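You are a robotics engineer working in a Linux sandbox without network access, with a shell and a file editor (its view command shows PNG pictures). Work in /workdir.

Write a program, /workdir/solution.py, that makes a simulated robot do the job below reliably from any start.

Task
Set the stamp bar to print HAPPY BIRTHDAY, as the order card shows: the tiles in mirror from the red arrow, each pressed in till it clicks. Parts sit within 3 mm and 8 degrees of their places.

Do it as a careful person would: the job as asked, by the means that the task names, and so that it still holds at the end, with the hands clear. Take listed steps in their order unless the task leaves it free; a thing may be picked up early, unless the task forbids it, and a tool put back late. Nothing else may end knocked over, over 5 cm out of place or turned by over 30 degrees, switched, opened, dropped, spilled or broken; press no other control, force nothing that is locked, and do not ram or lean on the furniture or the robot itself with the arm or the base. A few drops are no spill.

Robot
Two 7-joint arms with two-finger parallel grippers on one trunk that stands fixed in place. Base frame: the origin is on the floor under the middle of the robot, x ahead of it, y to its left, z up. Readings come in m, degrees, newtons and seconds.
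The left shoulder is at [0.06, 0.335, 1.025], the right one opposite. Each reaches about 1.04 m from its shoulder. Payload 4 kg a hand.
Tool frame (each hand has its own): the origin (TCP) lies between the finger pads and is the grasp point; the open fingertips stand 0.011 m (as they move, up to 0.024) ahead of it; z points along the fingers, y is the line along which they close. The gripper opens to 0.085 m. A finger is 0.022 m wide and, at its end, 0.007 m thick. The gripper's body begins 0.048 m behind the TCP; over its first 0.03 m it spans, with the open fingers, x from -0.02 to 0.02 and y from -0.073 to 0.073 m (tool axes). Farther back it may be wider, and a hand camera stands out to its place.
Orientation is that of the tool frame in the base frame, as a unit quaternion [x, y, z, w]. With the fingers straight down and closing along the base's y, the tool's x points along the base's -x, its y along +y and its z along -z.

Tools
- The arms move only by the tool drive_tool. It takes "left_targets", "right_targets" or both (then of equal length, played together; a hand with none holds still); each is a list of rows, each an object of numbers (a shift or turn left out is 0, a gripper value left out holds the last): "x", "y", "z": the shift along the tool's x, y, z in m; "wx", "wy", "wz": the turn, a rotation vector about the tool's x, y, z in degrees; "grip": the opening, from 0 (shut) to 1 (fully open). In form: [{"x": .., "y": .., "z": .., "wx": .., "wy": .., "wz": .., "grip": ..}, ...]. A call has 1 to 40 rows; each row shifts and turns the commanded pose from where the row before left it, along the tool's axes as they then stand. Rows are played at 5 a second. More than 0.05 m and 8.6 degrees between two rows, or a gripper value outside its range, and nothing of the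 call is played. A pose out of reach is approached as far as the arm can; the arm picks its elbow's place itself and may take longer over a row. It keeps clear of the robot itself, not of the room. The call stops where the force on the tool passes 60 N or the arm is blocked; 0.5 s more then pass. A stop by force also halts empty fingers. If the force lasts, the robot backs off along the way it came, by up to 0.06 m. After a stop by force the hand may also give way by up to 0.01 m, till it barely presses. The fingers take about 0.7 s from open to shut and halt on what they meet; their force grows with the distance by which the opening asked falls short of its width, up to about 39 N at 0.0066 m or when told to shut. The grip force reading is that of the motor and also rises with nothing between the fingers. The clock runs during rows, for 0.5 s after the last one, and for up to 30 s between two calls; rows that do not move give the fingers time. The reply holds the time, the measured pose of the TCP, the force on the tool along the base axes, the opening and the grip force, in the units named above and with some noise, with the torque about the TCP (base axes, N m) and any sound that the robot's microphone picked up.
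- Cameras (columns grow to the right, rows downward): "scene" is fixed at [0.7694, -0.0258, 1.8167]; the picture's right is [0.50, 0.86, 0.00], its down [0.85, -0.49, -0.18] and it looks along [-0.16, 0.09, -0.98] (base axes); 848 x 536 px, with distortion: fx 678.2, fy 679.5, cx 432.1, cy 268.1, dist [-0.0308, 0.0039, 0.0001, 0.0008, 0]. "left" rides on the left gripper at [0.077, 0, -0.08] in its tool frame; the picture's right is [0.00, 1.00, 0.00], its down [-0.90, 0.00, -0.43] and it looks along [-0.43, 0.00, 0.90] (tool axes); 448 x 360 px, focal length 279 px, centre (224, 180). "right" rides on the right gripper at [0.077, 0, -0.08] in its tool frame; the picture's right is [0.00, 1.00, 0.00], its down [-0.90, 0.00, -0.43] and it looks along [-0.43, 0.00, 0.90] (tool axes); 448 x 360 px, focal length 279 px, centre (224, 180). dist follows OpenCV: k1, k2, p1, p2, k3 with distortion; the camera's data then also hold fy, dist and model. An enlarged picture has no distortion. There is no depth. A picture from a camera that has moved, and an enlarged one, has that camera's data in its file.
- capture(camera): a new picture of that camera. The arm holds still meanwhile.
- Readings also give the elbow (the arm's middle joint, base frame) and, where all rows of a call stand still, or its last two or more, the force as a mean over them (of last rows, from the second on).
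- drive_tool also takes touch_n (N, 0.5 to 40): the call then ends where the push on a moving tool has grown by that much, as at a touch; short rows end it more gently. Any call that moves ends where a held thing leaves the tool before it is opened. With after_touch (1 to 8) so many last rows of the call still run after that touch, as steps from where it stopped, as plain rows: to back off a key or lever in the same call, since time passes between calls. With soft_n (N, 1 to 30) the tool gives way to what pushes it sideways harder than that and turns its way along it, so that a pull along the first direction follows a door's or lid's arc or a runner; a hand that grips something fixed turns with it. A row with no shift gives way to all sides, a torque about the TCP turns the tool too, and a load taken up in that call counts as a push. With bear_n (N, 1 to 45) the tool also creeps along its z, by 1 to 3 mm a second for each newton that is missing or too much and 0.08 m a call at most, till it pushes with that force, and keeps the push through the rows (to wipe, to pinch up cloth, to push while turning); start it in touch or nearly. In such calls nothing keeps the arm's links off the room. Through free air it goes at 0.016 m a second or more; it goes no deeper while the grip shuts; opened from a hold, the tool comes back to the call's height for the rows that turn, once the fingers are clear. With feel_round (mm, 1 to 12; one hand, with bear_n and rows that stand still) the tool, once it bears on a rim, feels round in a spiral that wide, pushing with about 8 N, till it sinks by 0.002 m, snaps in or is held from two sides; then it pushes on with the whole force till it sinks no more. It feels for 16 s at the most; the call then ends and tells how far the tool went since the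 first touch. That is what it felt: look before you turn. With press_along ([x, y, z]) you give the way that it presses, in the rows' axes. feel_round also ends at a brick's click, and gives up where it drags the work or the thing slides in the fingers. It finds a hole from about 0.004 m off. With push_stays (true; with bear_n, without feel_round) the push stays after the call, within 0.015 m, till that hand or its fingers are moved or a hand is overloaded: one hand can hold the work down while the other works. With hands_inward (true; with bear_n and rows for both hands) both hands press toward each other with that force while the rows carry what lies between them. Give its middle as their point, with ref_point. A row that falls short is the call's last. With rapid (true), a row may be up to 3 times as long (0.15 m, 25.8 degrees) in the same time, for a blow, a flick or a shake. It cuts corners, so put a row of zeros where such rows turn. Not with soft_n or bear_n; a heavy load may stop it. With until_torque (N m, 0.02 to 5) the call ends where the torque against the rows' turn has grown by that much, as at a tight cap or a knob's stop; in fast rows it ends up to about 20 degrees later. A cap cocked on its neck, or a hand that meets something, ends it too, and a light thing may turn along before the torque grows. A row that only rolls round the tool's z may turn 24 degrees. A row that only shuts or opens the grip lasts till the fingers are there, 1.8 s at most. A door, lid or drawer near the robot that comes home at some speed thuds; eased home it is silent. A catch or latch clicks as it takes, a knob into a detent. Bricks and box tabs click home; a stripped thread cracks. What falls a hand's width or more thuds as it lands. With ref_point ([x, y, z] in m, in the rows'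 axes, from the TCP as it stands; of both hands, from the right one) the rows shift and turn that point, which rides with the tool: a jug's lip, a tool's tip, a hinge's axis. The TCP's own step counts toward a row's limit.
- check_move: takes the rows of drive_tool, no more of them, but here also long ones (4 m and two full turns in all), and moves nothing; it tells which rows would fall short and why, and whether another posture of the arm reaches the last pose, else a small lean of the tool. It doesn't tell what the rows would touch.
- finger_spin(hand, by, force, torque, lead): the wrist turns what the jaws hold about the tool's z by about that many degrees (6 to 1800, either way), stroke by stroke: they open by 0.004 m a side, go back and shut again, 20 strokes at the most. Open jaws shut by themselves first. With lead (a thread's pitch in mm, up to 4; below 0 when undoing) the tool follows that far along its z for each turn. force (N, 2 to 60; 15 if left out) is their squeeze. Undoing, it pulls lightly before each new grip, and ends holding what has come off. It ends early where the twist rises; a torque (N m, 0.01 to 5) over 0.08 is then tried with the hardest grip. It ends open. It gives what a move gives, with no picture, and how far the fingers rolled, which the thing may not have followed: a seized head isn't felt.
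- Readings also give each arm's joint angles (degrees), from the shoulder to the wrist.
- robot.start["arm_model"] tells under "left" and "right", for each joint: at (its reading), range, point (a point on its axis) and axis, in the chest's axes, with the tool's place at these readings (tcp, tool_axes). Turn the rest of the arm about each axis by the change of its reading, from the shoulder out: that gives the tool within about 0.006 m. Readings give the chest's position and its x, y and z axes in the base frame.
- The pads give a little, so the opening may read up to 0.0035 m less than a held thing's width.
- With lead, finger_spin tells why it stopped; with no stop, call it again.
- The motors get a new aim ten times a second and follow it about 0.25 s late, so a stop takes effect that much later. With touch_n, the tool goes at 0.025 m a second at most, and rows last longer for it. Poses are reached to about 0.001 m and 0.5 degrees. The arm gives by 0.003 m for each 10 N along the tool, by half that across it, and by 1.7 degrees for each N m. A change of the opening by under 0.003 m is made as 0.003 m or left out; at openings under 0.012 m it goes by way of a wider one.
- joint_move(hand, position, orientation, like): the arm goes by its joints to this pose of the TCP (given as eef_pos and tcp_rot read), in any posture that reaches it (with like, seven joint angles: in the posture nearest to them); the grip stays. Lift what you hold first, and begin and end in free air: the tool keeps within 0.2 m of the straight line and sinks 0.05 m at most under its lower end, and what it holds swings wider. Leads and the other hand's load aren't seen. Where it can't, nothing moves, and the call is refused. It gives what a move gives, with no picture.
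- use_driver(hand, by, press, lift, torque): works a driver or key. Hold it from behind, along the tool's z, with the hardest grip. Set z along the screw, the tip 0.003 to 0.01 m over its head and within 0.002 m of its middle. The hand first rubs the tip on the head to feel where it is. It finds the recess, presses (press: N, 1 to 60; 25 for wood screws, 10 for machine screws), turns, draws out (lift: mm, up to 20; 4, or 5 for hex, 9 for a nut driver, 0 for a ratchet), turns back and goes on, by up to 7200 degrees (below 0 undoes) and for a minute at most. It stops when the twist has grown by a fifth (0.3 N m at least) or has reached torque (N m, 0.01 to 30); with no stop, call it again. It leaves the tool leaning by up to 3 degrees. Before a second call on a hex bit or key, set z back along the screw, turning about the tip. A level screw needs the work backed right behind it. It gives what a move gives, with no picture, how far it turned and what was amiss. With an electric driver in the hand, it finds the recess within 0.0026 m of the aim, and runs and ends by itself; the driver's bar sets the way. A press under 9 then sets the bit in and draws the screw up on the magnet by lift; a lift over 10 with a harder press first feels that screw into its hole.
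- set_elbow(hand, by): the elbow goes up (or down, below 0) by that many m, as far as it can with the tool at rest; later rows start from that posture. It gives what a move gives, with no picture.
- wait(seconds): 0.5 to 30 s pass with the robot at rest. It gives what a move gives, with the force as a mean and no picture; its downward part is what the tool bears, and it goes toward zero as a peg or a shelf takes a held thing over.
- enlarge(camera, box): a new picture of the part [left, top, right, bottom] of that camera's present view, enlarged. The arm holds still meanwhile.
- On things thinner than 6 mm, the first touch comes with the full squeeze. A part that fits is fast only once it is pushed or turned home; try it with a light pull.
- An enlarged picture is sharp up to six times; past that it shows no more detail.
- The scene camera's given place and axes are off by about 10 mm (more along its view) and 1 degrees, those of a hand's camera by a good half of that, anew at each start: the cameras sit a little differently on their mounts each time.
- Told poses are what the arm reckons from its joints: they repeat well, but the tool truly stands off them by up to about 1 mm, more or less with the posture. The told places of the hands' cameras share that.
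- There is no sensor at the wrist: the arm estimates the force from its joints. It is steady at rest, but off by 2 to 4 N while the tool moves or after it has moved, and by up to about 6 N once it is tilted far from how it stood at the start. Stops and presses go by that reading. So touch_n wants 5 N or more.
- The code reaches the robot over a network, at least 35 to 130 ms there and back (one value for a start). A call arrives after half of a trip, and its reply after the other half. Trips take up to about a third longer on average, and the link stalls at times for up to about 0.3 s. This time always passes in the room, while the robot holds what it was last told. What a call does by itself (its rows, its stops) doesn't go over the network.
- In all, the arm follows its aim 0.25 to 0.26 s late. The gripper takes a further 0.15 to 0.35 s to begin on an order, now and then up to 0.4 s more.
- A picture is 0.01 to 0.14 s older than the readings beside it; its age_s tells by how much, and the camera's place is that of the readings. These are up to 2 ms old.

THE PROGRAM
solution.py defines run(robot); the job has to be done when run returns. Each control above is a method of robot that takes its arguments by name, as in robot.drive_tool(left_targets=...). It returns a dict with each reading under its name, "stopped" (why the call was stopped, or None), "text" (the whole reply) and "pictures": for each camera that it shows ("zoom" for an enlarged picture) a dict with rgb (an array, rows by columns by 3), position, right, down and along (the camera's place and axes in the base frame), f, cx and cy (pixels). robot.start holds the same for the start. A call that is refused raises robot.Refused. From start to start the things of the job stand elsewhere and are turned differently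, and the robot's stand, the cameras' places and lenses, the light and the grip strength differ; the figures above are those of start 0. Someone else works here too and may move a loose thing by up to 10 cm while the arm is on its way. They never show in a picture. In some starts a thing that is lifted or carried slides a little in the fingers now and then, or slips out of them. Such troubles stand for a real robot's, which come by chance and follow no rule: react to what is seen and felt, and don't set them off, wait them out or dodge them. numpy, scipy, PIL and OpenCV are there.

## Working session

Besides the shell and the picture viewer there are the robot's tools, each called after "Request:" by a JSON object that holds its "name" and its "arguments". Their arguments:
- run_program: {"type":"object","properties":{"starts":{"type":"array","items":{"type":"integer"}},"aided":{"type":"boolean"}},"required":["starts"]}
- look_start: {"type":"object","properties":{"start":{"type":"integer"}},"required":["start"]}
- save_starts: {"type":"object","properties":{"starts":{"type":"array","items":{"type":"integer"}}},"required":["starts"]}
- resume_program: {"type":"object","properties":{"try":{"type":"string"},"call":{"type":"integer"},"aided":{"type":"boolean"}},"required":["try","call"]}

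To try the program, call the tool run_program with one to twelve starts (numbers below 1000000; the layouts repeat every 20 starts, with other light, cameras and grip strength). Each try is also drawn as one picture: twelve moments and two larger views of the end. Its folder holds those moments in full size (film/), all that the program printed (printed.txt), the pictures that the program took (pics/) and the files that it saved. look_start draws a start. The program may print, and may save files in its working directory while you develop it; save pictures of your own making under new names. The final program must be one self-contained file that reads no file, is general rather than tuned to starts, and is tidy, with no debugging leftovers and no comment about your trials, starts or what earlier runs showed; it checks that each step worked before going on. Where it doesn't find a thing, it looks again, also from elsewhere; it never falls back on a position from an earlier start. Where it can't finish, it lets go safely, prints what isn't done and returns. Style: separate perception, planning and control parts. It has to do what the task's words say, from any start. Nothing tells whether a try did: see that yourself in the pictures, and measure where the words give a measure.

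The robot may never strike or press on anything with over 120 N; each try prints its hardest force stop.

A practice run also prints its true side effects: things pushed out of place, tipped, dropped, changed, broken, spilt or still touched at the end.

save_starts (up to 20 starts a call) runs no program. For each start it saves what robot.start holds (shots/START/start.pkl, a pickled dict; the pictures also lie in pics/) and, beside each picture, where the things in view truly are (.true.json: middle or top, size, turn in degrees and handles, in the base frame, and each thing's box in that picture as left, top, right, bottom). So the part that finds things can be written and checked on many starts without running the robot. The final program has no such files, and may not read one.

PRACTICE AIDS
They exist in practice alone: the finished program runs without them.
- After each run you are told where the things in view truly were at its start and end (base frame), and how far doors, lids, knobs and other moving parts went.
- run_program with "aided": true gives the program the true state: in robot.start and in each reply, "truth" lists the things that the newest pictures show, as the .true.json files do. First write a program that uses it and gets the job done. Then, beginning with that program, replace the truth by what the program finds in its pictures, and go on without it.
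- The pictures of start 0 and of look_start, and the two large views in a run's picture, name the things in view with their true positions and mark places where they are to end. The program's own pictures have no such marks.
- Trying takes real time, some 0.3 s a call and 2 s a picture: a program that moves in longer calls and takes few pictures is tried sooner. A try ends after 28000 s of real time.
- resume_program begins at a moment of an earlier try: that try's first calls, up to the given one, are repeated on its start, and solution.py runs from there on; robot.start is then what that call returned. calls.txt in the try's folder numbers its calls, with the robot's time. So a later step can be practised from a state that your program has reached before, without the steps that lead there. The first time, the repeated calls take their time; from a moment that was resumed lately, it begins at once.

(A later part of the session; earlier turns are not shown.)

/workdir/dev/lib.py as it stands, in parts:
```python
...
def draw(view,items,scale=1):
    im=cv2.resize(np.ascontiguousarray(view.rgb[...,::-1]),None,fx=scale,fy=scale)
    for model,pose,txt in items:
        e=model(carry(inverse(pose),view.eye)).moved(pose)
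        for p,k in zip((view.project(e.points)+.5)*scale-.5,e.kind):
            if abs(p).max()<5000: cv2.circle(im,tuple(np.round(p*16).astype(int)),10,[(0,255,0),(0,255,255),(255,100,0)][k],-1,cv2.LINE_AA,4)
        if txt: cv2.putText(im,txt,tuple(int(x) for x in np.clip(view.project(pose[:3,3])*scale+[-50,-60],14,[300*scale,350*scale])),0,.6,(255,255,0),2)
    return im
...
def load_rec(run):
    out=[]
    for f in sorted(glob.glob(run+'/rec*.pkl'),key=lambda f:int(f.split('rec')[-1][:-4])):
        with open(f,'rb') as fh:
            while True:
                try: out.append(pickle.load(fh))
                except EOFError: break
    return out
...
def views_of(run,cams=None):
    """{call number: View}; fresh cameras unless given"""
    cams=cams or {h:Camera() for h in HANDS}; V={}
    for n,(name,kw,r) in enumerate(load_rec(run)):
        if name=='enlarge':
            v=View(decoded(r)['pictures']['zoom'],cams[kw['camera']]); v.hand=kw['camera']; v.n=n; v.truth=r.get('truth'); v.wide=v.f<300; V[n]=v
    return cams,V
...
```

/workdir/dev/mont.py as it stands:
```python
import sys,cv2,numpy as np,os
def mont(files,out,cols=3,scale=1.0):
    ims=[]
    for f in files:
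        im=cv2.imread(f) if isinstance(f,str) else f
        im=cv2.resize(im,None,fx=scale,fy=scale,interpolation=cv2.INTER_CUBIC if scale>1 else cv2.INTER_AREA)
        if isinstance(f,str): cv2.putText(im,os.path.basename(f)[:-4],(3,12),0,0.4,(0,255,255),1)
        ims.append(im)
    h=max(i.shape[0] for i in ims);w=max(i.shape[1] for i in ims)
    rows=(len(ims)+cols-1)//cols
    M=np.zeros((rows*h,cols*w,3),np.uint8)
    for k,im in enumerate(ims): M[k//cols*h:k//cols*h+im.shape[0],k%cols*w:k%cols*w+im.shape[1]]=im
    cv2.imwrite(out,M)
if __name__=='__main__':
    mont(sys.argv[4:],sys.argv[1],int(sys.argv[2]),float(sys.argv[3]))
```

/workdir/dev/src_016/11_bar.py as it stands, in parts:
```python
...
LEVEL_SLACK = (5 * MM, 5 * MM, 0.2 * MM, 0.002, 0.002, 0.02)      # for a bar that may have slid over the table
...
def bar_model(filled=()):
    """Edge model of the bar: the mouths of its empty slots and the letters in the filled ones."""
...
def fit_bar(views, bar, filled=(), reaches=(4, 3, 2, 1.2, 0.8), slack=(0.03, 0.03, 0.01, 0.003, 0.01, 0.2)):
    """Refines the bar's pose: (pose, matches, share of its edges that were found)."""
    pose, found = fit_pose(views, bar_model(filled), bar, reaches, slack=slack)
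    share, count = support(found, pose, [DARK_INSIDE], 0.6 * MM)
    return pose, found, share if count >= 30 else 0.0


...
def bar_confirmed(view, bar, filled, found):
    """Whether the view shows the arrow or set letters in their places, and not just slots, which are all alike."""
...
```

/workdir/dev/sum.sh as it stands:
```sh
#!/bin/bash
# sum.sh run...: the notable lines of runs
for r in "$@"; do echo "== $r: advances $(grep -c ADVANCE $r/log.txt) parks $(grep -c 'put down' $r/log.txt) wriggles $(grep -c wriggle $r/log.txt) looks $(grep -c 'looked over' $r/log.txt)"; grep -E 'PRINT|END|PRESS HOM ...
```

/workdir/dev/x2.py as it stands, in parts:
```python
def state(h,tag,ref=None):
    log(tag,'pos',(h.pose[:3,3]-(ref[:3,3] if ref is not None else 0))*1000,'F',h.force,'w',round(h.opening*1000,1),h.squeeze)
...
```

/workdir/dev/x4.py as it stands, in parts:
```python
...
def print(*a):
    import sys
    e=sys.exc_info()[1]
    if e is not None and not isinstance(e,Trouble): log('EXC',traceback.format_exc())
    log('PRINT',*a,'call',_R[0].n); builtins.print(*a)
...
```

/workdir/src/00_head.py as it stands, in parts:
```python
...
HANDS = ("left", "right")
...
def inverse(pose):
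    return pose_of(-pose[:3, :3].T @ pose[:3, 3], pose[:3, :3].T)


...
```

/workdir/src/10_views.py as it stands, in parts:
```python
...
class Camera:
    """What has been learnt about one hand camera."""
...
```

```bash
cd /workdir && grep -B12 -A7 'PRESS HOME' runs/017_start15/log.txt | cut -c1-150 | head -48; echo; grep -B12 -A5 'PRESS HOME' runs/017_start23/log.txt | cut -c1-150; grep -B6 -A8 'FIND BAR' runs/017_start27/log.txt | cut -c1-150
```

```text
[524]   in hand 383 [-2.8  0.  15.4] p-11 w0
[526]   in hand 386 [-2.9  0.  15.4] p-11 w0
[526]   bar 387 [-0.4  0.2 -0.1]
[528]   in hand 389 [-2.7  0.  15.5] p-11 w0
[528]   bar 390 [ 0.2 -0.1 -0.1]
[532]   wriggle 391 [0.6 0.9 3.3] clicks 3
[534]   press 392 [0.5 0.8 3.2] clicks 3
[536]   # 393 40.0 ['stopped in row 2 (right hand) touch']
[536]   press 393 [0.2 0.2 2.6] clicks 3
[539] ADVANCE 10 H call 395
[539]  plan H:1.12[0.506 0.157 0.786]y91t0 side -1 cost 0.6 slot [-2.5  0.  14.5] p0 w27 tilt 0/0 cpu 0.1
[544]  examined H:1.16[0.506 0.158 0.784]y91t1 call 401
[544]  PRESS HOME
[547]   # 404 6.0 ['stopped in row 1 (right hand) touch']
[549]   # 405 40.0 ['heard: snap']
[549]   press 405 None clicks 4
[552] ADVANCE 11 D call 408
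[552]  plan D:1.16[0.684 0.178 0.776]y19t1 side -1 cost 48.9 PARK [0.368 0.   ] ROUGH tilt 36/36 cpu 17.3
[574]  examined D:1.17[0.684 0.182 0.77 ]y19t0 call 414
[574]  plan D:1.17[0.684 0.182 0.77 ]y19t0 side -1 cost 50.1 PARK [0.368 0.   ] ROUGH tilt 42/42 cpu 19.3
--
[779]   in hand 526 [-3.5 -0.2 15.4] p7 w0
[781]   in hand 529 [-3.5 -0.3 15.4] p6 w0
[781]   bar 530 [-1.5  0.3  0. ]
[782]   in hand 532 [-3.5 -0.3 15.4] p6 w0
[782]   bar 533 [ 0. -0. -0.]
[786]   wriggle 534 [0.4 0.3 2.6] clicks 5
[789]   press 535 [0.5 0.5 2.3] clicks 5
[791]   # 536 40.0 ['stopped in row 3 (right hand) touch']
[791]   press 536 [1.  0.7 0.6] clicks 5
[793] ADVANCE 13 Y call 538
[793]  plan Y:1.15[0.504 0.222 0.784]y-88t0 side -1 cost 2.8 slot [-1.3  0.  16.2] p10 w27 tilt 10/10 cpu 0.8
[798]  examined Y:1.16[0.504 0.222 0.784]y-88t1 call 544
[798]  PRESS HOME
[804]   # 547 6.0 ['stopped in row 1 (right hand) touch']
[807]   # 548 40.0 ['heard: snap']
[807]   press 548 None clicks 6
[815]   bar 554 [0.5 0.1 0.3]
[815]   bar 555 [0.1 0.1 0. ]
[815]   bar 556 [-0.  -0.2 -0. ]
[818]   bar 559 [-0.8 -0.  -0.1]

[440]  picked [ 2.6 -0.  14.1] p-0 w27 0.0268
[442]   in hand 303 [ 2.7 -0.1 14.1] p-0 w0
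[442]   bar 304 [-1.2  0.  -0.3]
[443]   in hand 306 [ 2.7 -0.2 14.1] p-0 w0
[443]   bar 307 [ 0.4 -0.  -0.2]
[447]   wriggle 308 [ 0.  -0.2  3.4] clicks 2
[450]   press 309 [0.3 0.1 2.9] clicks 2
[452]   # 310 40.0 ['stopped in row 2 (left hand) touch']
[452]   press 310 [0.8 0.5 1.4] clicks 2
[454] ADVANCE 4 Y call 312
[454]  plan Y:1.11[0.6   0.012 0.787]y-63t1 side 1 cost 0.7 slot [ 2.5  0.  14.5] p0 w27 tilt 1/0 cpu 0.1
[460]  examined Y:1.02[0.601 0.012 0.785]y-63t7 call 318
[460]  PRESS HOME
[464]   # 321 6.0 ['stopped in row 1 (left hand) touch']
[467]   # 322 40.0 ['heard: snap']
[467]   press 322 None clicks 3
[469] ADVANCE 5 * call 325
[469]  plan *:1.14[ 0.53  -0.312  0.772]y104t2 side -1 cost 1.0 slot [ 2.5  0.  14.5] p0 w27 tilt 2/0 cpu 0.1
[300]  plan H:1.13[0.313 0.413 0.772]y-104t0 side -1 cost 3.5 slot [ 2.2  0.  16.9] p20 w27 tilt 20/20 cpu 0.1
[318]  examined H:1.16[0.313 0.414 0.77 ]y-105t0 call 175
[318]  plan H:1.16[0.313 0.414 0.77 ]y-105t0 side -1 cost 3.1 slot [ 2.2  0.  16.9] p20 w27 tilt 20/20 cpu 0.1
[323]  picked [ 2.3 -0.  16.9] p20 w27 0.0267
[327]   in hand 182 [ 2.4 -0.1 16.9] p20 w0
[327]   bar 183 NOT SEEN
[327]  FIND BAR AGAIN
[337]   in hand 189 [ 2.4 -0.1 16.9] p20 w0
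[337]   bar 190 [ 0.1  0.2 -0.1]
[339]   in hand 192 [ 2.4 -0.1 16.8] p20 w0
[339]   bar 193 [ 0.2  0.2 -0.1]
[343]   wriggle 194 [0.3 0.6 2.6] clicks 0
[345]   # 195 40.0 ['heard: snap', 'stopped in row 2 (right hand) touch']
[345]   press 195 [ 1.2  0.5 -0.5] clicks 1
[347]   bar 198 [ 1.1  0.2 -0. ]
```

```bash
cd /workdir && grep -E 'SURVEY' runs/017_start28/log.txt | cut -c1-900; awk -F'[][]' '($2>=371 && $2<=530) || ($2>=750 && $2<=900)' runs/017_start28/log.txt | grep -v -E 'SURVEY|lens|  bar |  #.*touch|wriggle|press' | cut -c1-170
```

```text
[371] SURVEY call 194 real 724 cpu 268 bar [ 0.4592 -0.0789  0.7787] -97 19 H:1.16[0.557 0.291 0.772]y-65t1 A:1.06[0.526 0.184 0.771]y154t1 A:1.18[0.445 0.362 0.771]y123t0 H:1.13[0.351 0.384 0.772]y-174t1 Y:1.19[ 0.513 -0.472  0.77 ]y-2t1 Y:1.18[ 0.452 -0.481  0.772]y-40t1 M:1.15[ 0.457 -0.303  0.776]y-90t1 V:1.17[ 0.399 -0.407  0.779]y-90t1 R:1.16[ 0.364 -0.474  0.773]y85t1 None:0.75[0.69  0.551 0.775]y-167t26 E:1.17[0.4   0.216 0.776]y-90t1 D:1.15[0.535 0.072 0.773]y-36t1 B:1.12[ 0.369 -0.023  0.774]y36t1 L:1.09[0.342 0.163 0.776]y-90t2 I:1.16[0.31  0.021 0.774]y72t8 P:1.15[ 0.319 -0.105  0.777]y-157t1 P:1.16[ 0.302 -0.035  0.775]y-136t1 T:1.18[ 0.289 -0.188  0.772]y86t1 *:1.15[ 0.29  -0.285  0.775]y46t2
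[371] ADVANCE 0 H call 194
[371]  plan H:1.16[0.557 0.291 0.772]y-65t1 side 1 cost 11.0 slot [-7.1  0.  21.6] p-30 w27 tilt 29/30 cpu 3.0
[371]  plan H:1.13[0.351 0.384 0.772]y-174t1 side 1 cost 1.5 slot [ 1.1  0.  14.6] p10 w27 tilt 9/10 cpu 0.1
[381]  examined H:1.16[0.351 0.384 0.77 ]y5t0 call 200
[381]  plan H:1.16[0.351 0.384 0.77 ]y5t0 side 1 cost 0.7 slot [ 1.1  0.  14.6] p10 w27 tilt 10/10 cpu 0.1
[386]  picked [ 1.1  0.  14.7] p10 w27 0.027
[389]   # 206  ['stopped in row 9 (left hand): the held thing left the tool; the commanded pose is now the measured one']
[390] PRINT slot 1 (H): the tile has left the fingers call 207
[427]  looked over [0.408 0.051 0.82 ] (180, 160, 200) call 222 HAAYYMVR?EDLIPPT*?B
[427] ADVANCE 0 H call 222
[427]  plan H:1.16[0.557 0.291 0.772]y-65t1 side 1 cost 10.4 slot [-7.1  0.  21.6] p-30 w27 tilt 29/30 cpu 2.6
[438]  examined H:1.11[0.557 0.291 0.771]y-65t1 call 228
[438]  plan H:1.11[0.557 0.291 0.771]y-65t1 side 1 cost 10.5 slot [-6.5  0.  18.4] p-20 w27 tilt 21/20 cpu 2.2
[445]  picked [-7.   0.  18.1] p-20 w27 0.027
[451]   in hand 235 [-7.   0.  18.2] p-20 w0
[452]   in hand 238 [-7.  -0.  18.3] p-20 w0
[463] ADVANCE 1 A call 245
[463]  plan A:1.06[0.526 0.184 0.771]y154t1 side -1 cost 18.0 PARK [ 0.524 -0.144] [-5.4  0.  18.6] p-30 w27 tilt 30/30 cpu 11.6
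[463]  plan A:1.18[0.445 0.362 0.771]y123t0 side 1 cost 1.7 slot [-2.5  0.  14.5] p0 w27 tilt 0/0 cpu 0.1
[481] PRINT slot 2 (A): the tile is not where it was call 251
[487]  looked over [0.445 0.362 0.771] (180, 160, 200) call 259 AYYMVR?EDLIPPT*?BA
[487] ADVANCE 1 A call 259
[487]  plan A:1.06[0.526 0.184 0.771]y154t1 side -1 cost 18.0 PARK [ 0.524 -0.144] [-5.4  0.  18.6] p-30 w27 tilt 30/30 cpu 11.5
[487]  plan A:1.16[0.4   0.333 0.771]y124t1 side 1 cost 1.2 slot [-2.5  0.  14.5] p0 w27 tilt 1/0 cpu 0.1
[502]  examined A:1.14[0.4   0.333 0.771]y123t1 call 265
[502]  plan A:1.14[0.4   0.333 0.771]y123t1 side 1 cost 1.4 slot [-2.5  0.  14.5] p0 w27 tilt 1/0 cpu 0.1
[508]  picked [-2.1  0.  15. ] p-0 w27 0.027
[513]   in hand 272 [-2.1 -0.  15. ] p-0 w0
[514]   in hand 275 [-2.2 -0.1 15. ] p-0 w0
[521]   # 278 40.0 ['heard: snap']
[523] ADVANCE 2 P call 281
[523]  plan P:1.15[ 0.319 -0.105  0.777]y-157t1 side -1 cost 0.9 slot [-2.5  0.  14.5] p0 w27 tilt 1/0 cpu 0.1
[523]  plan P:1.16[ 0.302 -0.035  0.775]y-136t1 side 1 cost 0.9 slot [ 2.5  0.  14.5] p0 w27 tilt 1/0 cpu 0.1
[760]  examined T:1.16[ 0.29  -0.188  0.771]y86t1 call 470
[760]  plan T:1.16[ 0.29  -0.188  0.771]y86t1 side 1 cost 1.0 slot [-3.6  0.  15. ] p-10 w27 tilt 11/10 cpu 0.1
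[765]  picked [-3.7 -0.  15.2] p-10 w27 0.027
[767]   # 476  ['stopped in row 8 (left hand): the held thing left the tool; the commanded pose is now the measured one']
[768] PRINT slot 10 (T): the tile has left the fingers call 477
[825]  looked over [ 0.336 -0.151  0.845] (180, 160, 200) call 499 AMV?EDL?Y?
[825] ADVANCE 9 T call 499
[825]  plan None:0.97[0.453 0.123 0.771]y49t89 side -1 cost 42.3 PARK [ 0.308 -0.108] ROUGH tilt 12/12 cpu 2.5
[833]  examined None:0.95[0.453 0.122 0.769]y109t90 call 505
[833]  plan None:0.95[0.453 0.122 0.769]y109t90 side -1 cost 42.3 PARK [ 0.308 -0.108] ROUGH tilt 12/12 cpu 2.8
[841]  picked [ 4.8  0.  24. ] p102 w28 0.0274
[850]  put down None:0.95[ 0.317 -0.105  0.772]y-158t90
[850] ADVANCE 9 T call 515
[850]  plan None:0.95[ 0.317 -0.105  0.772]y-158t90 side -1 cost 44.8 PARK [ 0.368 -0.024] ROUGH tilt 0/0 cpu 0.7
[859]  examined None:0.92[ 0.315 -0.108  0.771]y-170t89 call 521
[859]  plan None:0.92[ 0.315 -0.108  0.771]y-170t89 side -1 cost 44.8 PARK [ 0.368 -0.024] ROUGH tilt 0/0 cpu 1.0
[868]  picked [ 5.7  0.2 21. ] p89 w27 0.027
[878]  put down None:0.92[ 0.361 -0.03   0.772]y48t89
[878] ADVANCE 9 T call 534
[878]  plan None:0.95[ 0.403 -0.158  0.77 ]y44t179 side 1 cost 47.8 PARK [ 0.524 -0.144] [-2.1  0.  30.6] p-130 w27 tilt 50/40 cpu 5.3
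[894]  examined None:0.94[ 0.406 -0.156  0.769]y44t180 call 542
[894]  plan None:0.94[ 0.406 -0.156  0.769]y44t180 side 1 cost 49.1 PARK [0.356 0.324] [-3.4  0.  29.1] p-130 w27 tilt 50/40 cpu 4.4
```

```bash
cd /workdir && awk -F'[][]' '($2>=900 && $2<=1030)' runs/017_start28/log.txt | grep -v -E 'SURVEY|lens|  bar |  #.*touch|wriggle|press|in hand' | cut -c1-150; awk -F'[][]' '($2>=1030)' runs/017_start28/log.txt | grep -E 'ADVANCE|put down|looked' | cut -c1-100; cat > dev/t.py <<'E'
exec(open('/workdir/dev/lib.py').read())
rec=load_rec('runs/017_start28')
for n in (206,207,476,477): print(n,rec[n][0],{k:v for k,v in rec[n][2].items() if k in('t','left_eef_pos','left_grip_width','heard','stopped')})
for n in (222,499,783):
    print(n,rec[n][0])
    for t in rec[n][2].get('truth') or []: print('   ',t['name'] if 'name' in t else t.keys(),np.round(t.get('middle'),3),t.get('turn'),t.get('tilt'))
E
python dev/t.py | cut -c1-200 | head -30
```

```text
[905]  picked [-5.6  0.  31.3] p-130 w27 0.027
[914]  put down None:0.94[0.363 0.328 0.77 ]y-168t90
[914] ADVANCE 9 T call 553
[914]  plan None:0.94[0.363 0.328 0.77 ]y-168t90 side -1 cost 28.5 PARK [ 0.368 -0.468] [ 6.9  0.  19.9] p60 w27 tilt 30/60 cpu 1.7
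[927]  examined T:1.14[0.367 0.329 0.769]y-72t90 call 561
[927]  plan T:1.14[0.367 0.329 0.769]y-72t90 side -1 cost 19.0 PARK [ 0.308 -0.108] [ 7.9  0.  23.6] p60 w27 tilt 30/60 cpu 1.2
[933]  picked [ 7.8  0.  23.9] p60 w27 0.027
[943]  put down T:1.14[ 0.307 -0.108  0.773]y120t0
[943] ADVANCE 9 T call 572
[943]  plan T:1.14[ 0.307 -0.108  0.773]y120t0 side 1 cost 1.4 slot [-3.6  0.  15. ] p-10 w27 tilt 10/10 cpu 0.1
[958]  examined T:1.13[ 0.307 -0.107  0.773]y120t9 call 580
[958]  plan T:1.13[ 0.307 -0.107  0.773]y120t9 side 1 cost 0.9 slot [ 2.5  0.  14.5] p0 w27 tilt 9/0 cpu 0.0
[969]  picked [ 2.8  0.  14.8] p1 w27 0.027
[982]   # 596 40.0 ['heard: snap']
[984] ADVANCE 10 H call 599
[984]  plan None:0.92[ 0.361 -0.03   0.772]y48t89 side -1 cost 27.6 PARK [ 0.368 -0.468] [ 5.6  0.  19.8] p60 w27 tilt 29/60 cpu 3.9
[1003]  examined H:1.08[ 0.361 -0.03   0.772]y-109t90 call 607
[1003]  plan H:1.08[ 0.361 -0.03   0.772]y-109t90 side -1 cost 18.7 PARK [ 0.308 -0.108] [ 7.9  0.  23.6] p60 w27 tilt 30/60 cpu 3.5
[1012]  picked [ 7.5 -0.  23.7] p60 w27 0.027
[1020]  put down H:1.08[ 0.308 -0.108  0.772]y120t0
[1020] ADVANCE 10 H call 618
[1020]  plan H:1.08[ 0.308 -0.108  0.772]y120t0 side 1 cost 0.8 slot [ 2.5  0.  14.5] p0 w27 tilt 0/0 cpu 0.1
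[1055] ADVANCE 11 D call 642
[1091]  put down D:1.14[ 0.367 -0.023  0.773]y-30t0
[1091] ADVANCE 11 D call 659
[1118] ADVANCE 12 A call 681
[1166]  put down A:1.09[ 0.369 -0.024  0.774]y150t0
[1166] ADVANCE 12 A call 700
[1198] ADVANCE 13 Y call 722
[1237]  put down Y:1.10[ 0.369 -0.024  0.774]y-30t0
[1237] ADVANCE 13 Y call 751
206 drive_tool {'stopped': 'stopped in row 9 (left hand): the held thing left the tool; the commanded pose is now the measured one', 't': 388.7, 'left_eef_pos': [0.4096, 0.0526, 0.8431], 'left_grip_wi
207 wait {'stopped': None, 't': 389.8, 'left_eef_pos': [0.4096, 0.0526, 0.843], 'left_grip_width': 0.0}
476 drive_tool {'stopped': 'stopped in row 8 (left hand): the held thing left the tool; the commanded pose is now the measured one', 't': 767.2, 'left_eef_pos': [0.3375, -0.1544, 0.8679], 'left_grip_w
477 wait {'stopped': None, 't': 768.3, 'left_eef_pos': [0.3379, -0.1543, 0.8681], 'left_grip_width': 0.0}
222 enlargeTraceback (most recent call last):
  File "/workdir/dev/t.py", line 6, in <module>
    for t in rec[n][2].get('truth') or []: print('   ',t['name'] if 'name' in t else t.keys(),np.round(t.get('middle'),3),t.get('turn'),t.get('tilt'))
                                                                                              ~~~~~~~~^^^^^^^^^^^^^^^^^^^
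    return _wrapfunc(a, 'round', decimals=decimals, out=out)
    return _wrapit(obj, method, *args, **kwds)
    result = getattr(arr, method)(*args, **kwds)
TypeError: unsupported operand type(s) for *: 'NoneType' and 'float'
```

View /workdir/runs/017_start28/film.png

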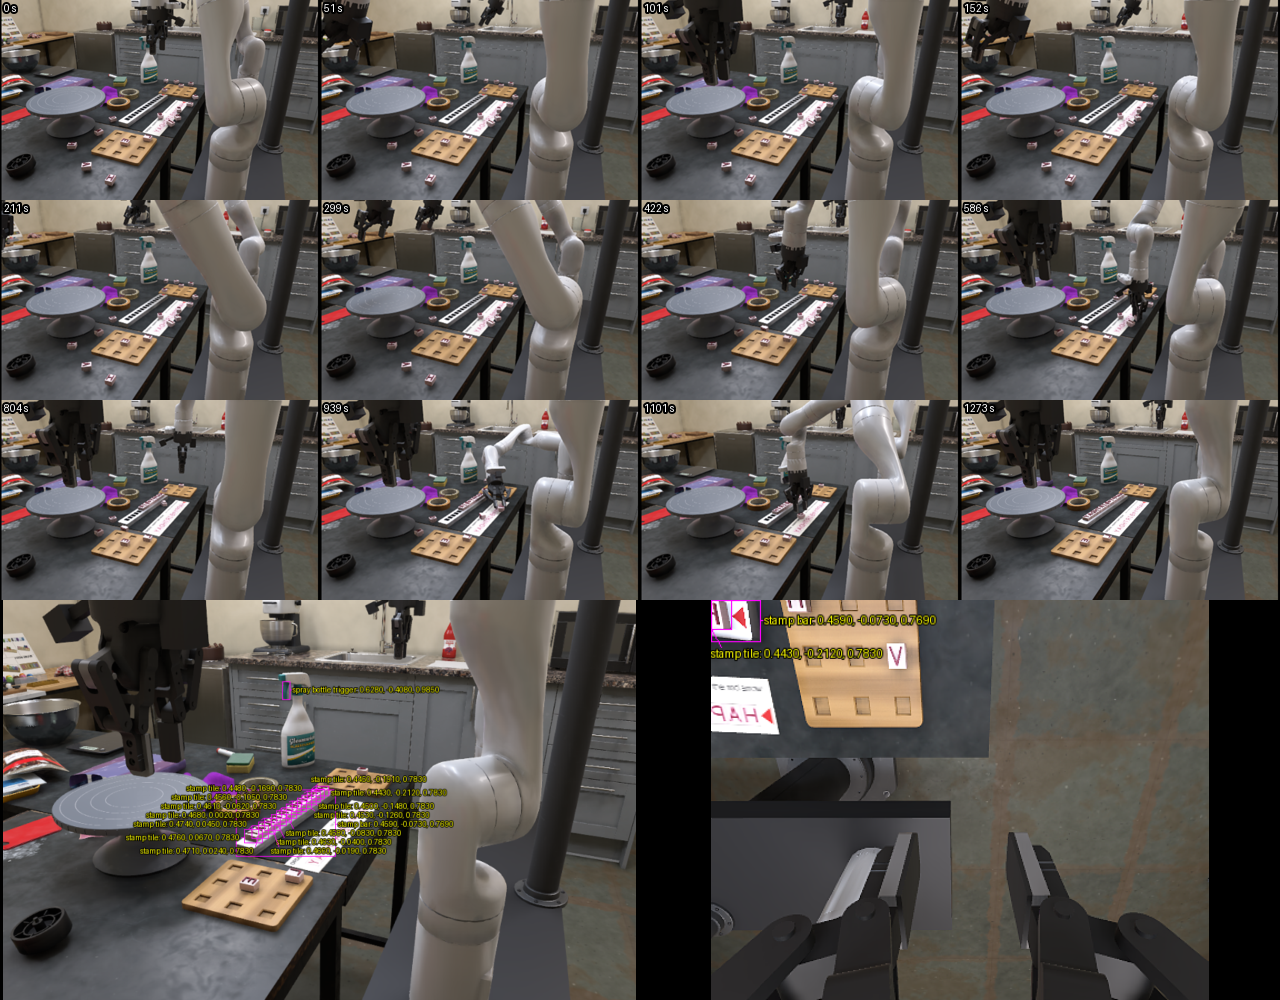

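```bash
cd /workdir && cat > dev/t.py <<'E'
exec(open('/workdir/dev/lib.py').read())
run='runs/017_start27'; st=pickle.load(open(run+'/state.pkl','rb'))
cams={h:Camera(*c) for h,c in zip(HANDS,st['cams'])}
_,V=views_of(run,cams)
ims=[]
for n in (183,190):
    v=V[n]; pose,found,share=fit_bar([v],st['bar'],set(),slack=LEVEL_SLACK)
    print(n,share,bar_confirmed(v,pose,set(),found),(inverse(st['bar'])@pose)[:3,3]*1000)
    ims.append(draw(v,[(bar_model(frozenset()),pose,'')],1.4))
cv2.imwrite('dev/m.png',np.hstack(ims))
E
python dev/t.py; sed -n '/^def bar_confirmed/,/^def [a-z]/p;/^def fit_bar/,/^def [a-z]/p' src/11_bar.py
```

```text
183 0.9966694692631911 True [ 0.2636 -0.0977 -0.0403]
190 0.9965411337016813 True [0.1165 0.0114 0.0294]
def fit_bar(views, bar, filled=(), reaches=(4, 3, 2, 1.2, 0.8), slack=(0.03, 0.03, 0.01, 0.003, 0.01, 0.2)):
    """Refines the bar's pose: (pose, matches, share of its edges that were found)."""
    pose, found = fit_pose(views, bar_model(filled), bar, reaches, slack=slack)
    share, count = support(found, pose, [DARK_INSIDE], 0.6 * MM)
    return pose, found, share if count >= 30 else 0.0


def fit_empty_bar(view, rough):
def bar_confirmed(view, bar, filled, found):
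    """Whether the view shows the arrow or set letters in their places, and not just slots, which are all alike."""
    on_letters = found[0].points[:, 2] > MM
    misses = np.abs(found[0].misses(bar))[on_letters]
    if len(misses) >= 10:
        return np.mean(found[0].weights[on_letters] * (misses < max(0.7 * MM, found[0].pixel))) > 0.6
    return not filled and arrow_redness(view, bar) > 0.15


def bar_from_tiles(wide, close, tiles, filled, top_z):
```

Request:
{"name": "run_program", "arguments": {"starts": [18,19,30,20,21,26], "aided": true}}

```text
start 18: the program ran to its end; ended at 209 s after 136 calls; force stops 0; side effects: none; picture: runs/018_start18/film.png
truly, at the start (base frame, m): stamp bar middle [0.618, 0.04, 0.769], turned -92.0 degrees; stamp tile middle [0.673, 0.37, 0.771], turned 6.0 degrees; stamp tile middle [0.496, 0.448, 0.771], turned -90.0 degrees; stamp tile middle [0.614, -0.36, 0.771], turned -44.0 degrees; stamp tile middle [0.452, -0.13, 0.771], turned 28.0 degrees; stamp tile middle [0.468, -0.017, 0.773], turned 11.0 degrees; stamp tile middle [0.506, -0.104, 0.773], turned -116.0 degrees; stamp tile middle [0.47, 0.027, 0.773], turned -177.0 degrees; stamp tile middle [0.468, 0.2, 0.773], turned -72.0 degrees; stamp tile middle [0.675, -0.306, 0.771], turned 127.0 degrees; stamp tile middle [0.527, -0.374, 0.771], turned 154.0 degrees; stamp tile middle [0.561, 0.464, 0.771], turned -135.0 degrees; stamp tile middle [0.505, 0.119, 0.773], turned -120.0 degrees; stamp tile middle [0.528, 0.033, 0.773], turned 68.0 degrees; stamp tile middle [0.74, -0.235, 0.771], turned 114.0 degrees; spray bottle trigger middle [0.778, -0.308, 0.985], turned to -0.0 degrees (shut 0.0, open 20.0)
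truly, at the end (base frame, m): stamp bar middle [0.59, 0.053, 0.769], turned -93.0 degrees; stamp tile middle [0.673, 0.37, 0.771], turned 6.0 degrees; stamp tile middle [0.496, 0.448, 0.771], turned -90.0 degrees; stamp tile middle [0.614, -0.36, 0.771], turned -44.0 degrees; stamp tile middle [0.452, -0.13, 0.771], turned 28.0 degrees; stamp tile middle [0.468, -0.017, 0.773], turned 11.0 degrees; stamp tile middle [0.506, -0.104, 0.773], turned -116.0 degrees; stamp tile middle [0.47, 0.027, 0.773], turned -177.0 degrees; stamp tile middle [0.468, 0.2, 0.773], turned -72.0 degrees; stamp tile middle [0.675, -0.306, 0.771], turned 127.0 degrees; stamp tile middle [0.527, -0.374, 0.771], turned 154.0 degrees; stamp tile middle [0.561, 0.464, 0.771], turned -135.0 degrees; stamp tile middle [0.505, 0.119, 0.773], turned -120.0 degrees; stamp tile middle [0.528, 0.033, 0.773], turned 68.0 degrees; stamp tile middle [0.74, -0.235, 0.771], turned 114.0 degrees; stamp tile middle [0.492, 0.263, 0.777], turned -90.0 degrees
truly, parts that move: spray bottle trigger turns from 0 (shut) to 20 (open) degrees: -0 at the start, -0 to -0 on the way, -0 at the end; turntable plate turns from 0 (shut) to 360 (open) degrees: -0 at the start, -0 to -0 on the way, -0 at the end
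Gave up: the left camera does not see the bar well enough
Not done: slot 1 (H), slot 2 (A), slot 3 (P), slot 4 (P), slot 5 (Y), slot 6 (*), slot 7 (B), slot 8 (I), slot 9 (R), slot 10 (T), slot 11 (H), slot 12 (D), slot 13 (A), slot 14 (Y)

start 19: the program ran to its end; ended at 1256 s after 812 calls; force stops 0; side effects: none; picture: runs/018_start19/film.png
truly, at the start (base frame, m): stamp bar middle [0.581, 0.025, 0.769], turned -91.0 degrees; stamp tile middle [0.515, 0.215, 0.773], turned -4.0 degrees; stamp tile middle [0.702, 0.417, 0.771], turned 47.0 degrees; stamp tile middle [0.503, 0.018, 0.773], turned -63.0 degrees; stamp tile middle [0.658, -0.084, 0.771], turned -179.0 degrees; stamp tile middle [0.451, -0.116, 0.772], turned 107.0 degrees; stamp tile middle [0.515, -0.385, 0.771], turned -38.0 degrees; stamp tile middle [0.644, 0.162, 0.771], turned -59.0 degrees; stamp tile middle [0.456, 0.2, 0.771], turned -163.0 degrees; stamp tile middle [0.713, -0.243, 0.771], turned -124.0 degrees; stamp tile middle [0.463, -0.342, 0.771], turned -110.0 degrees; stamp tile middle [0.512, 0.173, 0.773], turned 173.0 degrees; stamp tile middle [0.531, 0.448, 0.771], turned -166.0 degrees; stamp tile middle [0.674, 0.272, 0.771], turned -30.0 degrees; stamp tile middle [0.501, -0.132, 0.773], turned -151.0 degrees; stamp tile middle [0.55, -0.307, 0.777], turned -90.0 degrees
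truly, at the end (base frame, m): stamp bar middle [0.582, 0.026, 0.769], turned -91.0 degrees; stamp tile middle [0.583, 0.102, 0.783], turned -90.0 degrees; stamp tile middle [0.581, -0.093, 0.783], turned -91.0 degrees; stamp tile middle [0.581, -0.071, 0.783], turned -91.0 degrees; stamp tile middle [0.581, -0.05, 0.783], turned -91.0 degrees; stamp tile middle [0.581, -0.028, 0.783], turned -91.0 degrees; stamp tile middle [0.582, -0.006, 0.783], turned -91.0 degrees; stamp tile middle [0.582, 0.015, 0.783], turned -91.0 degrees; stamp tile middle [0.582, 0.037, 0.783], turned -91.0 degrees; stamp tile middle [0.582, 0.058, 0.783], turned -91.0 degrees; stamp tile middle [0.582, 0.08, 0.783], turned -91.0 degrees; stamp tile middle [0.58, -0.114, 0.783], turned -91.0 degrees; stamp tile middle [0.583, 0.123, 0.783], turned -91.0 degrees; stamp tile middle [0.583, 0.145, 0.783], turned -91.0 degrees; stamp tile middle [0.583, 0.166, 0.783], turned -91.0 degrees; stamp tile middle [0.492, 0.263, 0.777], turned -90.0 degrees
truly, parts that move: spray bottle trigger turns from 0 (shut) to 20 (open) degrees: -0 at the start, -0 to -0 on the way, -0 at the end; turntable plate turns from 0 (shut) to 360 (open) degrees: -0 at the start, -0 to -0 on the way, -0 at the end
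slot 6 (*): the tile has left the fingers
slot 6 (*): the tile has left the fingers
slot 9 (R): the tile has left the fingers
slot 13 (A): the left hand finds no way
slot 13 (A): the left hand finds no way
slot 13 (A): the left hand finds no way
The bar is set: every tile has been pressed home.

start 30: the program ran to its end; ended at 976 s after 667 calls; force stops 0; side effects: none; picture: runs/018_start30/film.png
truly, at the start (base frame, m): stamp bar middle [0.6, 0.03, 0.769], turned -90.0 degrees; stamp tile middle [0.541, 0.16, 0.771], turned 26.0 degrees; stamp tile middle [0.722, 0.136, 0.771], turned 162.0 degrees; stamp tile middle [0.536, -0.375, 0.771], turned 76.0 degrees; stamp tile middle [0.676, -0.301, 0.771], turned -28.0 degrees; stamp tile middle [0.456, -0.082, 0.773], turned 139.0 degrees; stamp tile middle [0.584, -0.386, 0.771], turned -176.0 degrees; stamp tile middle [0.687, 0.318, 0.771], turned 110.0 degrees; stamp tile middle [0.542, 0.051, 0.771], turned 148.0 degrees; stamp tile middle [0.461, -0.132, 0.773], turned 50.0 degrees; stamp tile middle [0.47, -0.022, 0.773], turned 147.0 degrees; stamp tile middle [0.437, 0.121, 0.773], turned 76.0 degrees; stamp tile middle [0.608, 0.22, 0.77], turned 44.0 degrees; stamp tile middle [0.453, 0.207, 0.771], turned -163.0 degrees; stamp tile middle [0.547, -0.065, 0.771], turned -109.0 degrees; stamp tile middle [0.55, -0.307, 0.777], turned -90.0 degrees
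truly, at the end (base frame, m): stamp bar middle [0.598, 0.031, 0.769], turned -90.0 degrees; stamp tile middle [0.598, -0.11, 0.783], turned 90.0 degrees; stamp tile middle [0.598, -0.088, 0.783], turned -90.0 degrees; stamp tile middle [0.598, -0.067, 0.783], turned -90.0 degrees; stamp tile middle [0.598, -0.045, 0.783], turned -91.0 degrees; stamp tile middle [0.598, -0.023, 0.783], turned -91.0 degrees; stamp tile middle [0.598, -0.002, 0.783], turned -90.0 degrees; stamp tile middle [0.598, 0.02, 0.783], turned -90.0 degrees; stamp tile middle [0.598, 0.041, 0.783], turned -90.0 degrees; stamp tile middle [0.598, 0.063, 0.783], turned -90.0 degrees; stamp tile middle [0.599, 0.085, 0.783], turned -90.0 degrees; stamp tile middle [0.599, 0.106, 0.783], turned 90.0 degrees; stamp tile middle [0.599, 0.128, 0.783], turned -90.0 degrees; stamp tile middle [0.599, 0.149, 0.783], turned -90.0 degrees; stamp tile middle [0.599, 0.171, 0.783], turned -90.0 degrees; stamp tile middle [0.478, 0.27, 0.777], turned -91.0 degrees
truly, parts that move: turntable plate turns from 0 (shut) to 360 (open) degrees: -0 at the start, -0 to -0 on the way, -0 at the end; spray bottle trigger turns from 0 (shut) to 20 (open) degrees: -0 at the start, -0 to -0 on the way, -0 at the end
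slot 2 (A): the tile has left the fingers
slot 12 (D): the tile is not where it was
slot 13 (A): the tile has left the fingers
The bar is set: every tile has been pressed home.

start 20: the program ran to its end; ended at 760 s after 557 calls; force stops 0; side effects: none; picture: runs/018_start20/film.png
truly, at the start (base frame, m): stamp bar middle [0.65, 0.08, 0.769], turned -90.0 degrees; stamp tile middle [0.596, 0.119, 0.773], turned 65.0 degrees; stamp tile middle [0.562, 0.525, 0.771], turned -175.0 degrees; stamp tile middle [0.68, -0.307, 0.771], turned 17.0 degrees; stamp tile middle [0.526, -0.325, 0.771], turned 17.0 degrees; stamp tile middle [0.72, -0.189, 0.771], turned 149.0 degrees; stamp tile middle [0.804, -0.148, 0.771], turned 66.0 degrees; stamp tile middle [0.732, 0.479, 0.771], turned 69.0 degrees; stamp tile middle [0.73, 0.245, 0.771], turned -132.0 degrees; stamp tile middle [0.486, -0.089, 0.771], turned 100.0 degrees; stamp tile middle [0.708, -0.041, 0.771], turned 162.0 degrees; stamp tile middle [0.492, 0.284, 0.771], turned -114.0 degrees; stamp tile middle [0.738, 0.365, 0.771], turned 117.0 degrees; stamp tile middle [0.587, 0.165, 0.773], turned -115.0 degrees; stamp tile middle [0.487, -0.239, 0.771], turned -45.0 degrees; stamp tile middle [0.6, -0.257, 0.777], turned -90.0 degrees
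truly, at the end (base frame, m): stamp bar middle [0.649, 0.082, 0.769], turned -89.0 degrees; stamp tile middle [0.648, 0.157, 0.783], turned -89.0 degrees; stamp tile middle [0.648, 0.201, 0.783], turned -89.0 degrees; stamp tile middle [0.65, 0.006, 0.783], turned -89.0 degrees; stamp tile middle [0.65, -0.015, 0.783], turned -90.0 degrees; stamp tile middle [0.648, 0.222, 0.783], turned -89.0 degrees; stamp tile middle [0.649, 0.049, 0.783], turned -89.0 degrees; stamp tile middle [0.649, 0.071, 0.783], turned -89.0 degrees; stamp tile middle [0.649, 0.093, 0.783], turned 91.0 degrees; stamp tile middle [0.649, 0.114, 0.783], turned -89.0 degrees; stamp tile middle [0.648, 0.136, 0.783], turned -89.0 degrees; stamp tile middle [0.65, -0.059, 0.783], turned 91.0 degrees; stamp tile middle [0.648, 0.179, 0.783], turned -89.0 degrees; stamp tile middle [0.65, -0.037, 0.783], turned -89.0 degrees; stamp tile middle [0.65, 0.028, 0.783], turned -89.0 degrees; stamp tile middle [0.542, 0.313, 0.777], turned -90.0 degrees
truly, parts that move: spray bottle trigger turns from 0 (shut) to 20 (open) degrees: -0 at the start, -0 to -0 on the way, -0 at the end
The bar is set: every tile has been pressed home.

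start 21: the program ran to its end; ended at 665 s after 507 calls; force stops 0; side effects: none; picture: runs/018_start21/film.png
truly, at the start (base frame, m): stamp bar middle [0.535, 0.05, 0.771], turned 106.0 degrees; stamp tile middle [0.5, 0.263, 0.777], turned -90.0 degrees; stamp tile middle [0.434, 0.429, 0.771], turned -98.0 degrees; stamp tile middle [0.556, -0.374, 0.771], turned 172.0 degrees; stamp tile middle [0.481, -0.375, 0.771], turned -131.0 degrees; stamp tile middle [0.392, -0.333, 0.771], turned 135.0 degrees; stamp tile middle [0.388, -0.236, 0.771], turned -82.0 degrees; stamp tile middle [0.397, 0.382, 0.771], turned -82.0 degrees; stamp tile middle [0.405, 0.135, 0.771], turned 156.0 degrees; stamp tile middle [0.664, -0.243, 0.771], turned 81.0 degrees; stamp tile middle [0.404, 0.032, 0.771], turned -166.0 degrees; stamp tile middle [0.509, 0.46, 0.771], turned -76.0 degrees; stamp tile middle [0.642, 0.417, 0.771], turned -65.0 degrees; stamp tile middle [0.598, 0.333, 0.773], turned -53.0 degrees; stamp tile middle [0.627, -0.304, 0.771], turned -91.0 degrees; order card middle [0.458, 0.049, 0.761], turned -95.0 degrees
truly, at the end (base frame, m): stamp bar middle [0.534, 0.05, 0.771], turned 106.0 degrees; stamp tile middle [0.497, 0.185, 0.785], turned -74.0 degrees; stamp tile middle [0.502, 0.164, 0.785], turned 106.0 degrees; stamp tile middle [0.514, 0.123, 0.785], turned 106.0 degrees; stamp tile middle [0.508, 0.144, 0.785], turned 106.0 degrees; stamp tile middle [0.52, 0.102, 0.785], turned 106.0 degrees; stamp tile middle [0.526, 0.081, 0.785], turned 106.0 degrees; stamp tile middle [0.531, 0.06, 0.785], turned 105.0 degrees; stamp tile middle [0.537, 0.04, 0.784], turned 106.0 degrees; stamp tile middle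 [0.543, 0.019, 0.784], turned 106.0 degrees; stamp tile middle [0.549, -0.002, 0.784], turned 106.0 degrees; stamp tile middle [0.555, -0.023, 0.784], turned -74.0 degrees; stamp tile middle [0.56, -0.044, 0.784], turned 105.0 degrees; stamp tile middle [0.566, -0.065, 0.784], turned 106.0 degrees; stamp tile middle [0.572, -0.085, 0.784], turned 106.0 degrees; stamp tile middle [0.499, 0.315, 0.777], turned -90.0 degrees
truly, parts that move: spray bottle trigger turns from 0 (shut) to 20 (open) degrees: -0 at the start, -0 to -0 on the way, -0 at the end
The bar is set: every tile has been pressed home.

start 26: the program ran to its end; ended at 848 s after 556 calls; force stops 0; side effects: none; picture: runs/018_start26/film.png
truly, at the start (base frame, m): stamp bar middle [0.563, -0.072, 0.769], turned -93.0 degrees; stamp tile middle [0.626, 0.16, 0.771], turned 46.0 degrees; stamp tile middle [0.384, 0.165, 0.771], turned -10.0 degrees; stamp tile middle [0.439, -0.156, 0.773], turned 71.0 degrees; stamp tile middle [0.487, -0.178, 0.773], turned -150.0 degrees; stamp tile middle [0.439, -0.099, 0.773], turned 131.0 degrees; stamp tile middle [0.417, -0.226, 0.771], turned 33.0 degrees; stamp tile middle [0.488, 0.009, 0.773], turned 100.0 degrees; stamp tile middle [0.438, 0.345, 0.771], turned 169.0 degrees; stamp tile middle [0.6, -0.487, 0.771], turned -80.0 degrees; stamp tile middle [0.577, -0.449, 0.773], turned 42.0 degrees; stamp tile middle [0.425, 0.113, 0.772], turned 112.0 degrees; stamp tile middle [0.445, 0.003, 0.773], turned 113.0 degrees; stamp tile middle [0.634, 0.031, 0.771], turned -151.0 degrees; stamp tile middle [0.503, -0.07, 0.772], turned -98.0 degrees; stamp tile middle [0.48, -0.416, 0.777], turned -87.0 degrees
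truly, at the end (base frame, m): stamp bar middle [0.562, -0.072, 0.769], turned -92.0 degrees; stamp tile middle [0.565, 0.003, 0.783], turned -92.0 degrees; stamp tile middle [0.557, -0.191, 0.783], turned -93.0 degrees; stamp tile middle [0.559, -0.148, 0.783], turned -93.0 degrees; stamp tile middle [0.558, -0.169, 0.783], turned -93.0 degrees; stamp tile middle [0.56, -0.126, 0.783], turned -92.0 degrees; stamp tile middle [0.561, -0.105, 0.783], turned -92.0 degrees; stamp tile middle [0.562, -0.083, 0.783], turned -92.0 degrees; stamp tile middle [0.563, -0.062, 0.783], turned 88.0 degrees; stamp tile middle [0.563, -0.04, 0.783], turned -93.0 degrees; stamp tile middle [0.564, -0.018, 0.783], turned -92.0 degrees; stamp tile middle [0.556, -0.213, 0.783], turned -93.0 degrees; stamp tile middle [0.566, 0.025, 0.783], turned -92.0 degrees; stamp tile middle [0.567, 0.046, 0.783], turned -93.0 degrees; stamp tile middle [0.568, 0.068, 0.783], turned -92.0 degrees; stamp tile middle [0.48, -0.416, 0.777], turned -87.0 degrees
truly, parts that move: spray bottle trigger turns from 0 (shut) to 20 (open) degrees: -0 at the start, -0 to -0 on the way, -0 at the end; turntable plate turns from 0 (shut) to 360 (open) degrees: -0 at the start, -0 to -0 on the way, -0 at the end
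slot 7 (B): the fingers shut to 0.0 mm
The bar is set: every tile has been pressed home.
```

```bash
cd /workdir; bash dev/sum.sh runs/018_*; cat runs/018_start18/log.txt | cut -c1-160 | head -30; cat > dev/t.py <<'E'
exec(open('/workdir/dev/lib.py').read())
rec=load_rec('runs/018_start18'); last=None
for n,(name,kw,r) in enumerate(rec):
    for t in r.get('truth') or []:
        if 'bar' in str(t.get('name')):
            m=np.round(t['middle'],3).tolist()
            if m!=last: print(n,name,r.get('t'),m,[ (h,rec[n-1][2].get(h+'_eef_pos')) for h in HANDS]); last=m
E
python dev/t.py
```

```text
== runs/018_start18: advances 0 parks 0 wriggles 0 looks 0
[204] PRINT Gave up: the left camera does not see the bar well enough call 134
[209] PRINT Not done: slot 1 (H), slot 2 (A), slot 3 (P), slot 4 (P), slot 5 (Y), slot 6 (*), slot 7 (B), slot 8 (I), slot 9 (R), 
[209] END real 302 cpu 49
== runs/018_start19: advances 34 parks 13 wriggles 14 looks 4
[396]   # 267  ['stopped in row 8 (right hand): the held thing left the tool; the commanded pose is now the measured one']
[397] PRINT slot 6 (*): the tile has left the fingers call 268
[441]  plan None:0.88[ 0.533 -0.137  0.771]y0t171 side -1 cost 41.6 PARK [ 0.656 -0.048] ROUGH tilt 0/0 cpu 4.4
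[451]  plan None:0.90[ 0.533 -0.137  0.771]y-1t173 side -1 cost 41.4 PARK [ 0.656 -0.048] ROUGH tilt 0/0 cpu 4.1
[472]  plan None:0.90[ 0.656 -0.048  0.772]y179t173 side -1 cost 44.7 PARK [0.5   0.012] ROUGH tilt 0/0 cpu 4.2
[496]   # 323  ['heard: thud', 'stopped in row 6 (right hand): the held thing left the tool; the commanded pose is now the measure
[498] PRINT slot 6 (*): the tile has left the fingers call 324
[529]  plan None:0.96[0.618 0.026 0.769]y84t90 side -1 cost 48.3 PARK [0.5   0.012] ROUGH tilt 6/6 cpu 4.6
[538]  plan None:0.97[0.618 0.026 0.769]y105t90 side -1 cost 48.3 PARK [0.5   0.012] ROUGH tilt 6/6 cpu 3.9
[685]  PRESS HOME
[735]   # 492  ['stopped in row 7 (right hand): the held thing left the tool; the commanded pose is now the measured one']
[736] PRINT slot 9 (R): the tile has left the fingers call 493
[754]  plan None:0.93[ 0.636 -0.052  0.77 ]y16t178 side -1 cost 48.5 PARK [ 0.656 -0.096] ROUGH tilt 0/0 cpu 9.8
[768]  plan None:0.92[ 0.636 -0.052  0.771]y16t178 side -1 cost 48.2 PARK [ 0.656 -0.096] ROUGH tilt 0/0 cpu 9.6
== runs/018_start20: advances 19 parks 5 wriggles 14 looks 0
[760] END real 1098 cpu 169
== runs/018_start21: advances 16 parks 1 wriggles 14 looks 0
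[510]  PRESS HOME
[665] END real 995 cpu 144
== runs/018_start26: advances 18 parks 3 wriggles 15 looks 1
[452] PRINT slot 7 (B): the fingers shut to 0.0 mm call 286
[848] END real 1239 cpu 271
== runs/018_start30: advances 25 parks 6 wriggles 15 looks 3
[246]   # 170  ['stopped in row 17 (right hand): the held thing left the tool; the commanded pose is now the measured one']
[248] PRINT slot 2 (A): the tile has left the fingers call 171
[603]  PRESS HOME
[642]  plan None:0.98[0.608 0.22  0.77 ]y166t90 side 1 cost 51.0 PARK [ 0.668 -0.048] ROUGH tilt 24/24 cpu 8.0
[655] PRINT slot 12 (D): the tile is not where it was call 463
[684]  plan None:0.94[0.608 0.22  0.769]y-133t89 side -1 cost 51.0 PARK [ 0.668 -0.048] ROUGH tilt 24/24 cpu 8.5
[698]  plan None:0.81[0.608 0.221 0.77 ]y-167t90 side -1 cost 52.0 PARK [ 0.668 -0.048] ROUGH tilt 24/24 cpu 9.2
[808]   # 547  ['stopped in row 2 (left hand): the held thing left the tool; the commanded pose is now the measured one']
[809] PRINT slot 13 (A): the tile has left the fingers call 548
[976] END real 1462 cpu 336
[92]  calibrated left [0.6187 0.0403 0.7789] [0.   0.16]
[151]   # 104 6.0 ['stopped in row 1 (right hand) touch']
[152]  calibrated right [0.6079 0.0564 0.7798] [-0.04 -0.7 ]
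[204] PRINT Gave up: the left camera does not see the bar well enough call 134
[209] PRINT Not done: slot 1 (H), slot 2 (A), slot 3 (P), slot 4 (P), slot 5 (Y), slot 6 (*), slot 7 (B), slot 8 (I), slot 9 (R), slot 10 (T), slot 11 (H), slot
[209] END real 302 cpu 49Traceback (most recent call last):
  File "/workdir/dev/t.py", line 6, in <module>
    m=np.round(t['middle'],3).tolist()
               ~^^^^^^^^^^
KeyError: 'middle'
```

```bash
cd /workdir && sed -n '/^def find_bar/,/^def bar_confirmed/p;/^def bar_from_tiles/,/^def fit_mount/p' src/11_bar.py; sed -n '/^def fit_empty_bar/,/^def find_bar/p' src/11_bar.py | head -30
```

```text
def find_bar(views, top_z):
    """The empty bar's pose from wide views, or None."""
    best = (None, 0.0)
    for view in views:
        if fit := fit_empty_bar(view, search_bar(view, top_z, np.arange(0.0, 180.0, 3.0), WORK_AREA)):
            pose, found, share = fit
            for turned in (pose, pose @ pose_of(axes=about(Z, 180.0))):
                if arrow_redness(view, turned) > 0.15 and share * len(found[0].points) > best[1]:
                    best = (turned, share * len(found[0].points))
    return best[0]


def bar_confirmed(view, bar, filled, found):
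def bar_from_tiles(wide, close, tiles, filled, top_z):
    """The pose of a partly set bar, from tiles in a close view that may be some of its own; or None."""
    best = (None, 0.7)
    for tile, slot, turn in itertools.product(tiles, filled, (0.0, 180.0)):
        if tile.letter == TEXT[slot] and tile.tilt < 15.0 and (turn == 0.0 or tile.letter in HALF_TURN_ALIKE):
            axes = about(Z, turn + np.degrees(np.arctan2(tile.pose[1, 0], tile.pose[0, 0])))
            seat = pose_of(close.at_height(close.project(tile.pose[:3, 3]), top_z + SEATED_Z), axes)
            pose, _, _ = fit_bar([close], seat @ inverse(seat_in_bar(slot)), filled, slack=LEVEL_SLACK)
            pose, _, share = fit_bar([wide, close], pose, filled, slack=LEVEL_SLACK)
            best = max(best, (pose, share), key=lambda entry: entry[1])
    return best[0]


def sight_bar(view, bar):
    """The empty bar's matches in one wide view, from a pose that is right to a few centimetres; or None."""
    yaws = np.degrees(np.arctan2(bar[1, 0], bar[0, 0])) + np.arange(-4.0, 5.0, 2.0)
    fit = fit_empty_bar(view, search_bar(view, bar[2, 3], yaws, bar[:2, 3] + [[-0.04], [0.04]]))
    return fit[1][0] if fit else None


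def fit_mount(camera, sightings, bar, top=None):
def fit_empty_bar(view, rough):
    """Like fit_bar, from a pose that may be whole slots off; None unless an end of the row settles that."""
    rough, _, _ = fit_bar([view], rough)
    fits = [fit_bar([view], rough @ pose_of(k * SLOT_PITCH * X), reaches=(2, 1.2, 0.8)) for k in range(-2, 3)]
    merits = np.array([(share - 0.5) * len(found[0].points) for _, found, share in fits])
    second, first = np.argsort(merits)[-2:]
    return fits[first] if fits[first][2] > 0.85 and merits[first] > merits[second] + 5.0 else None


def find_bar(views, top_z):
```

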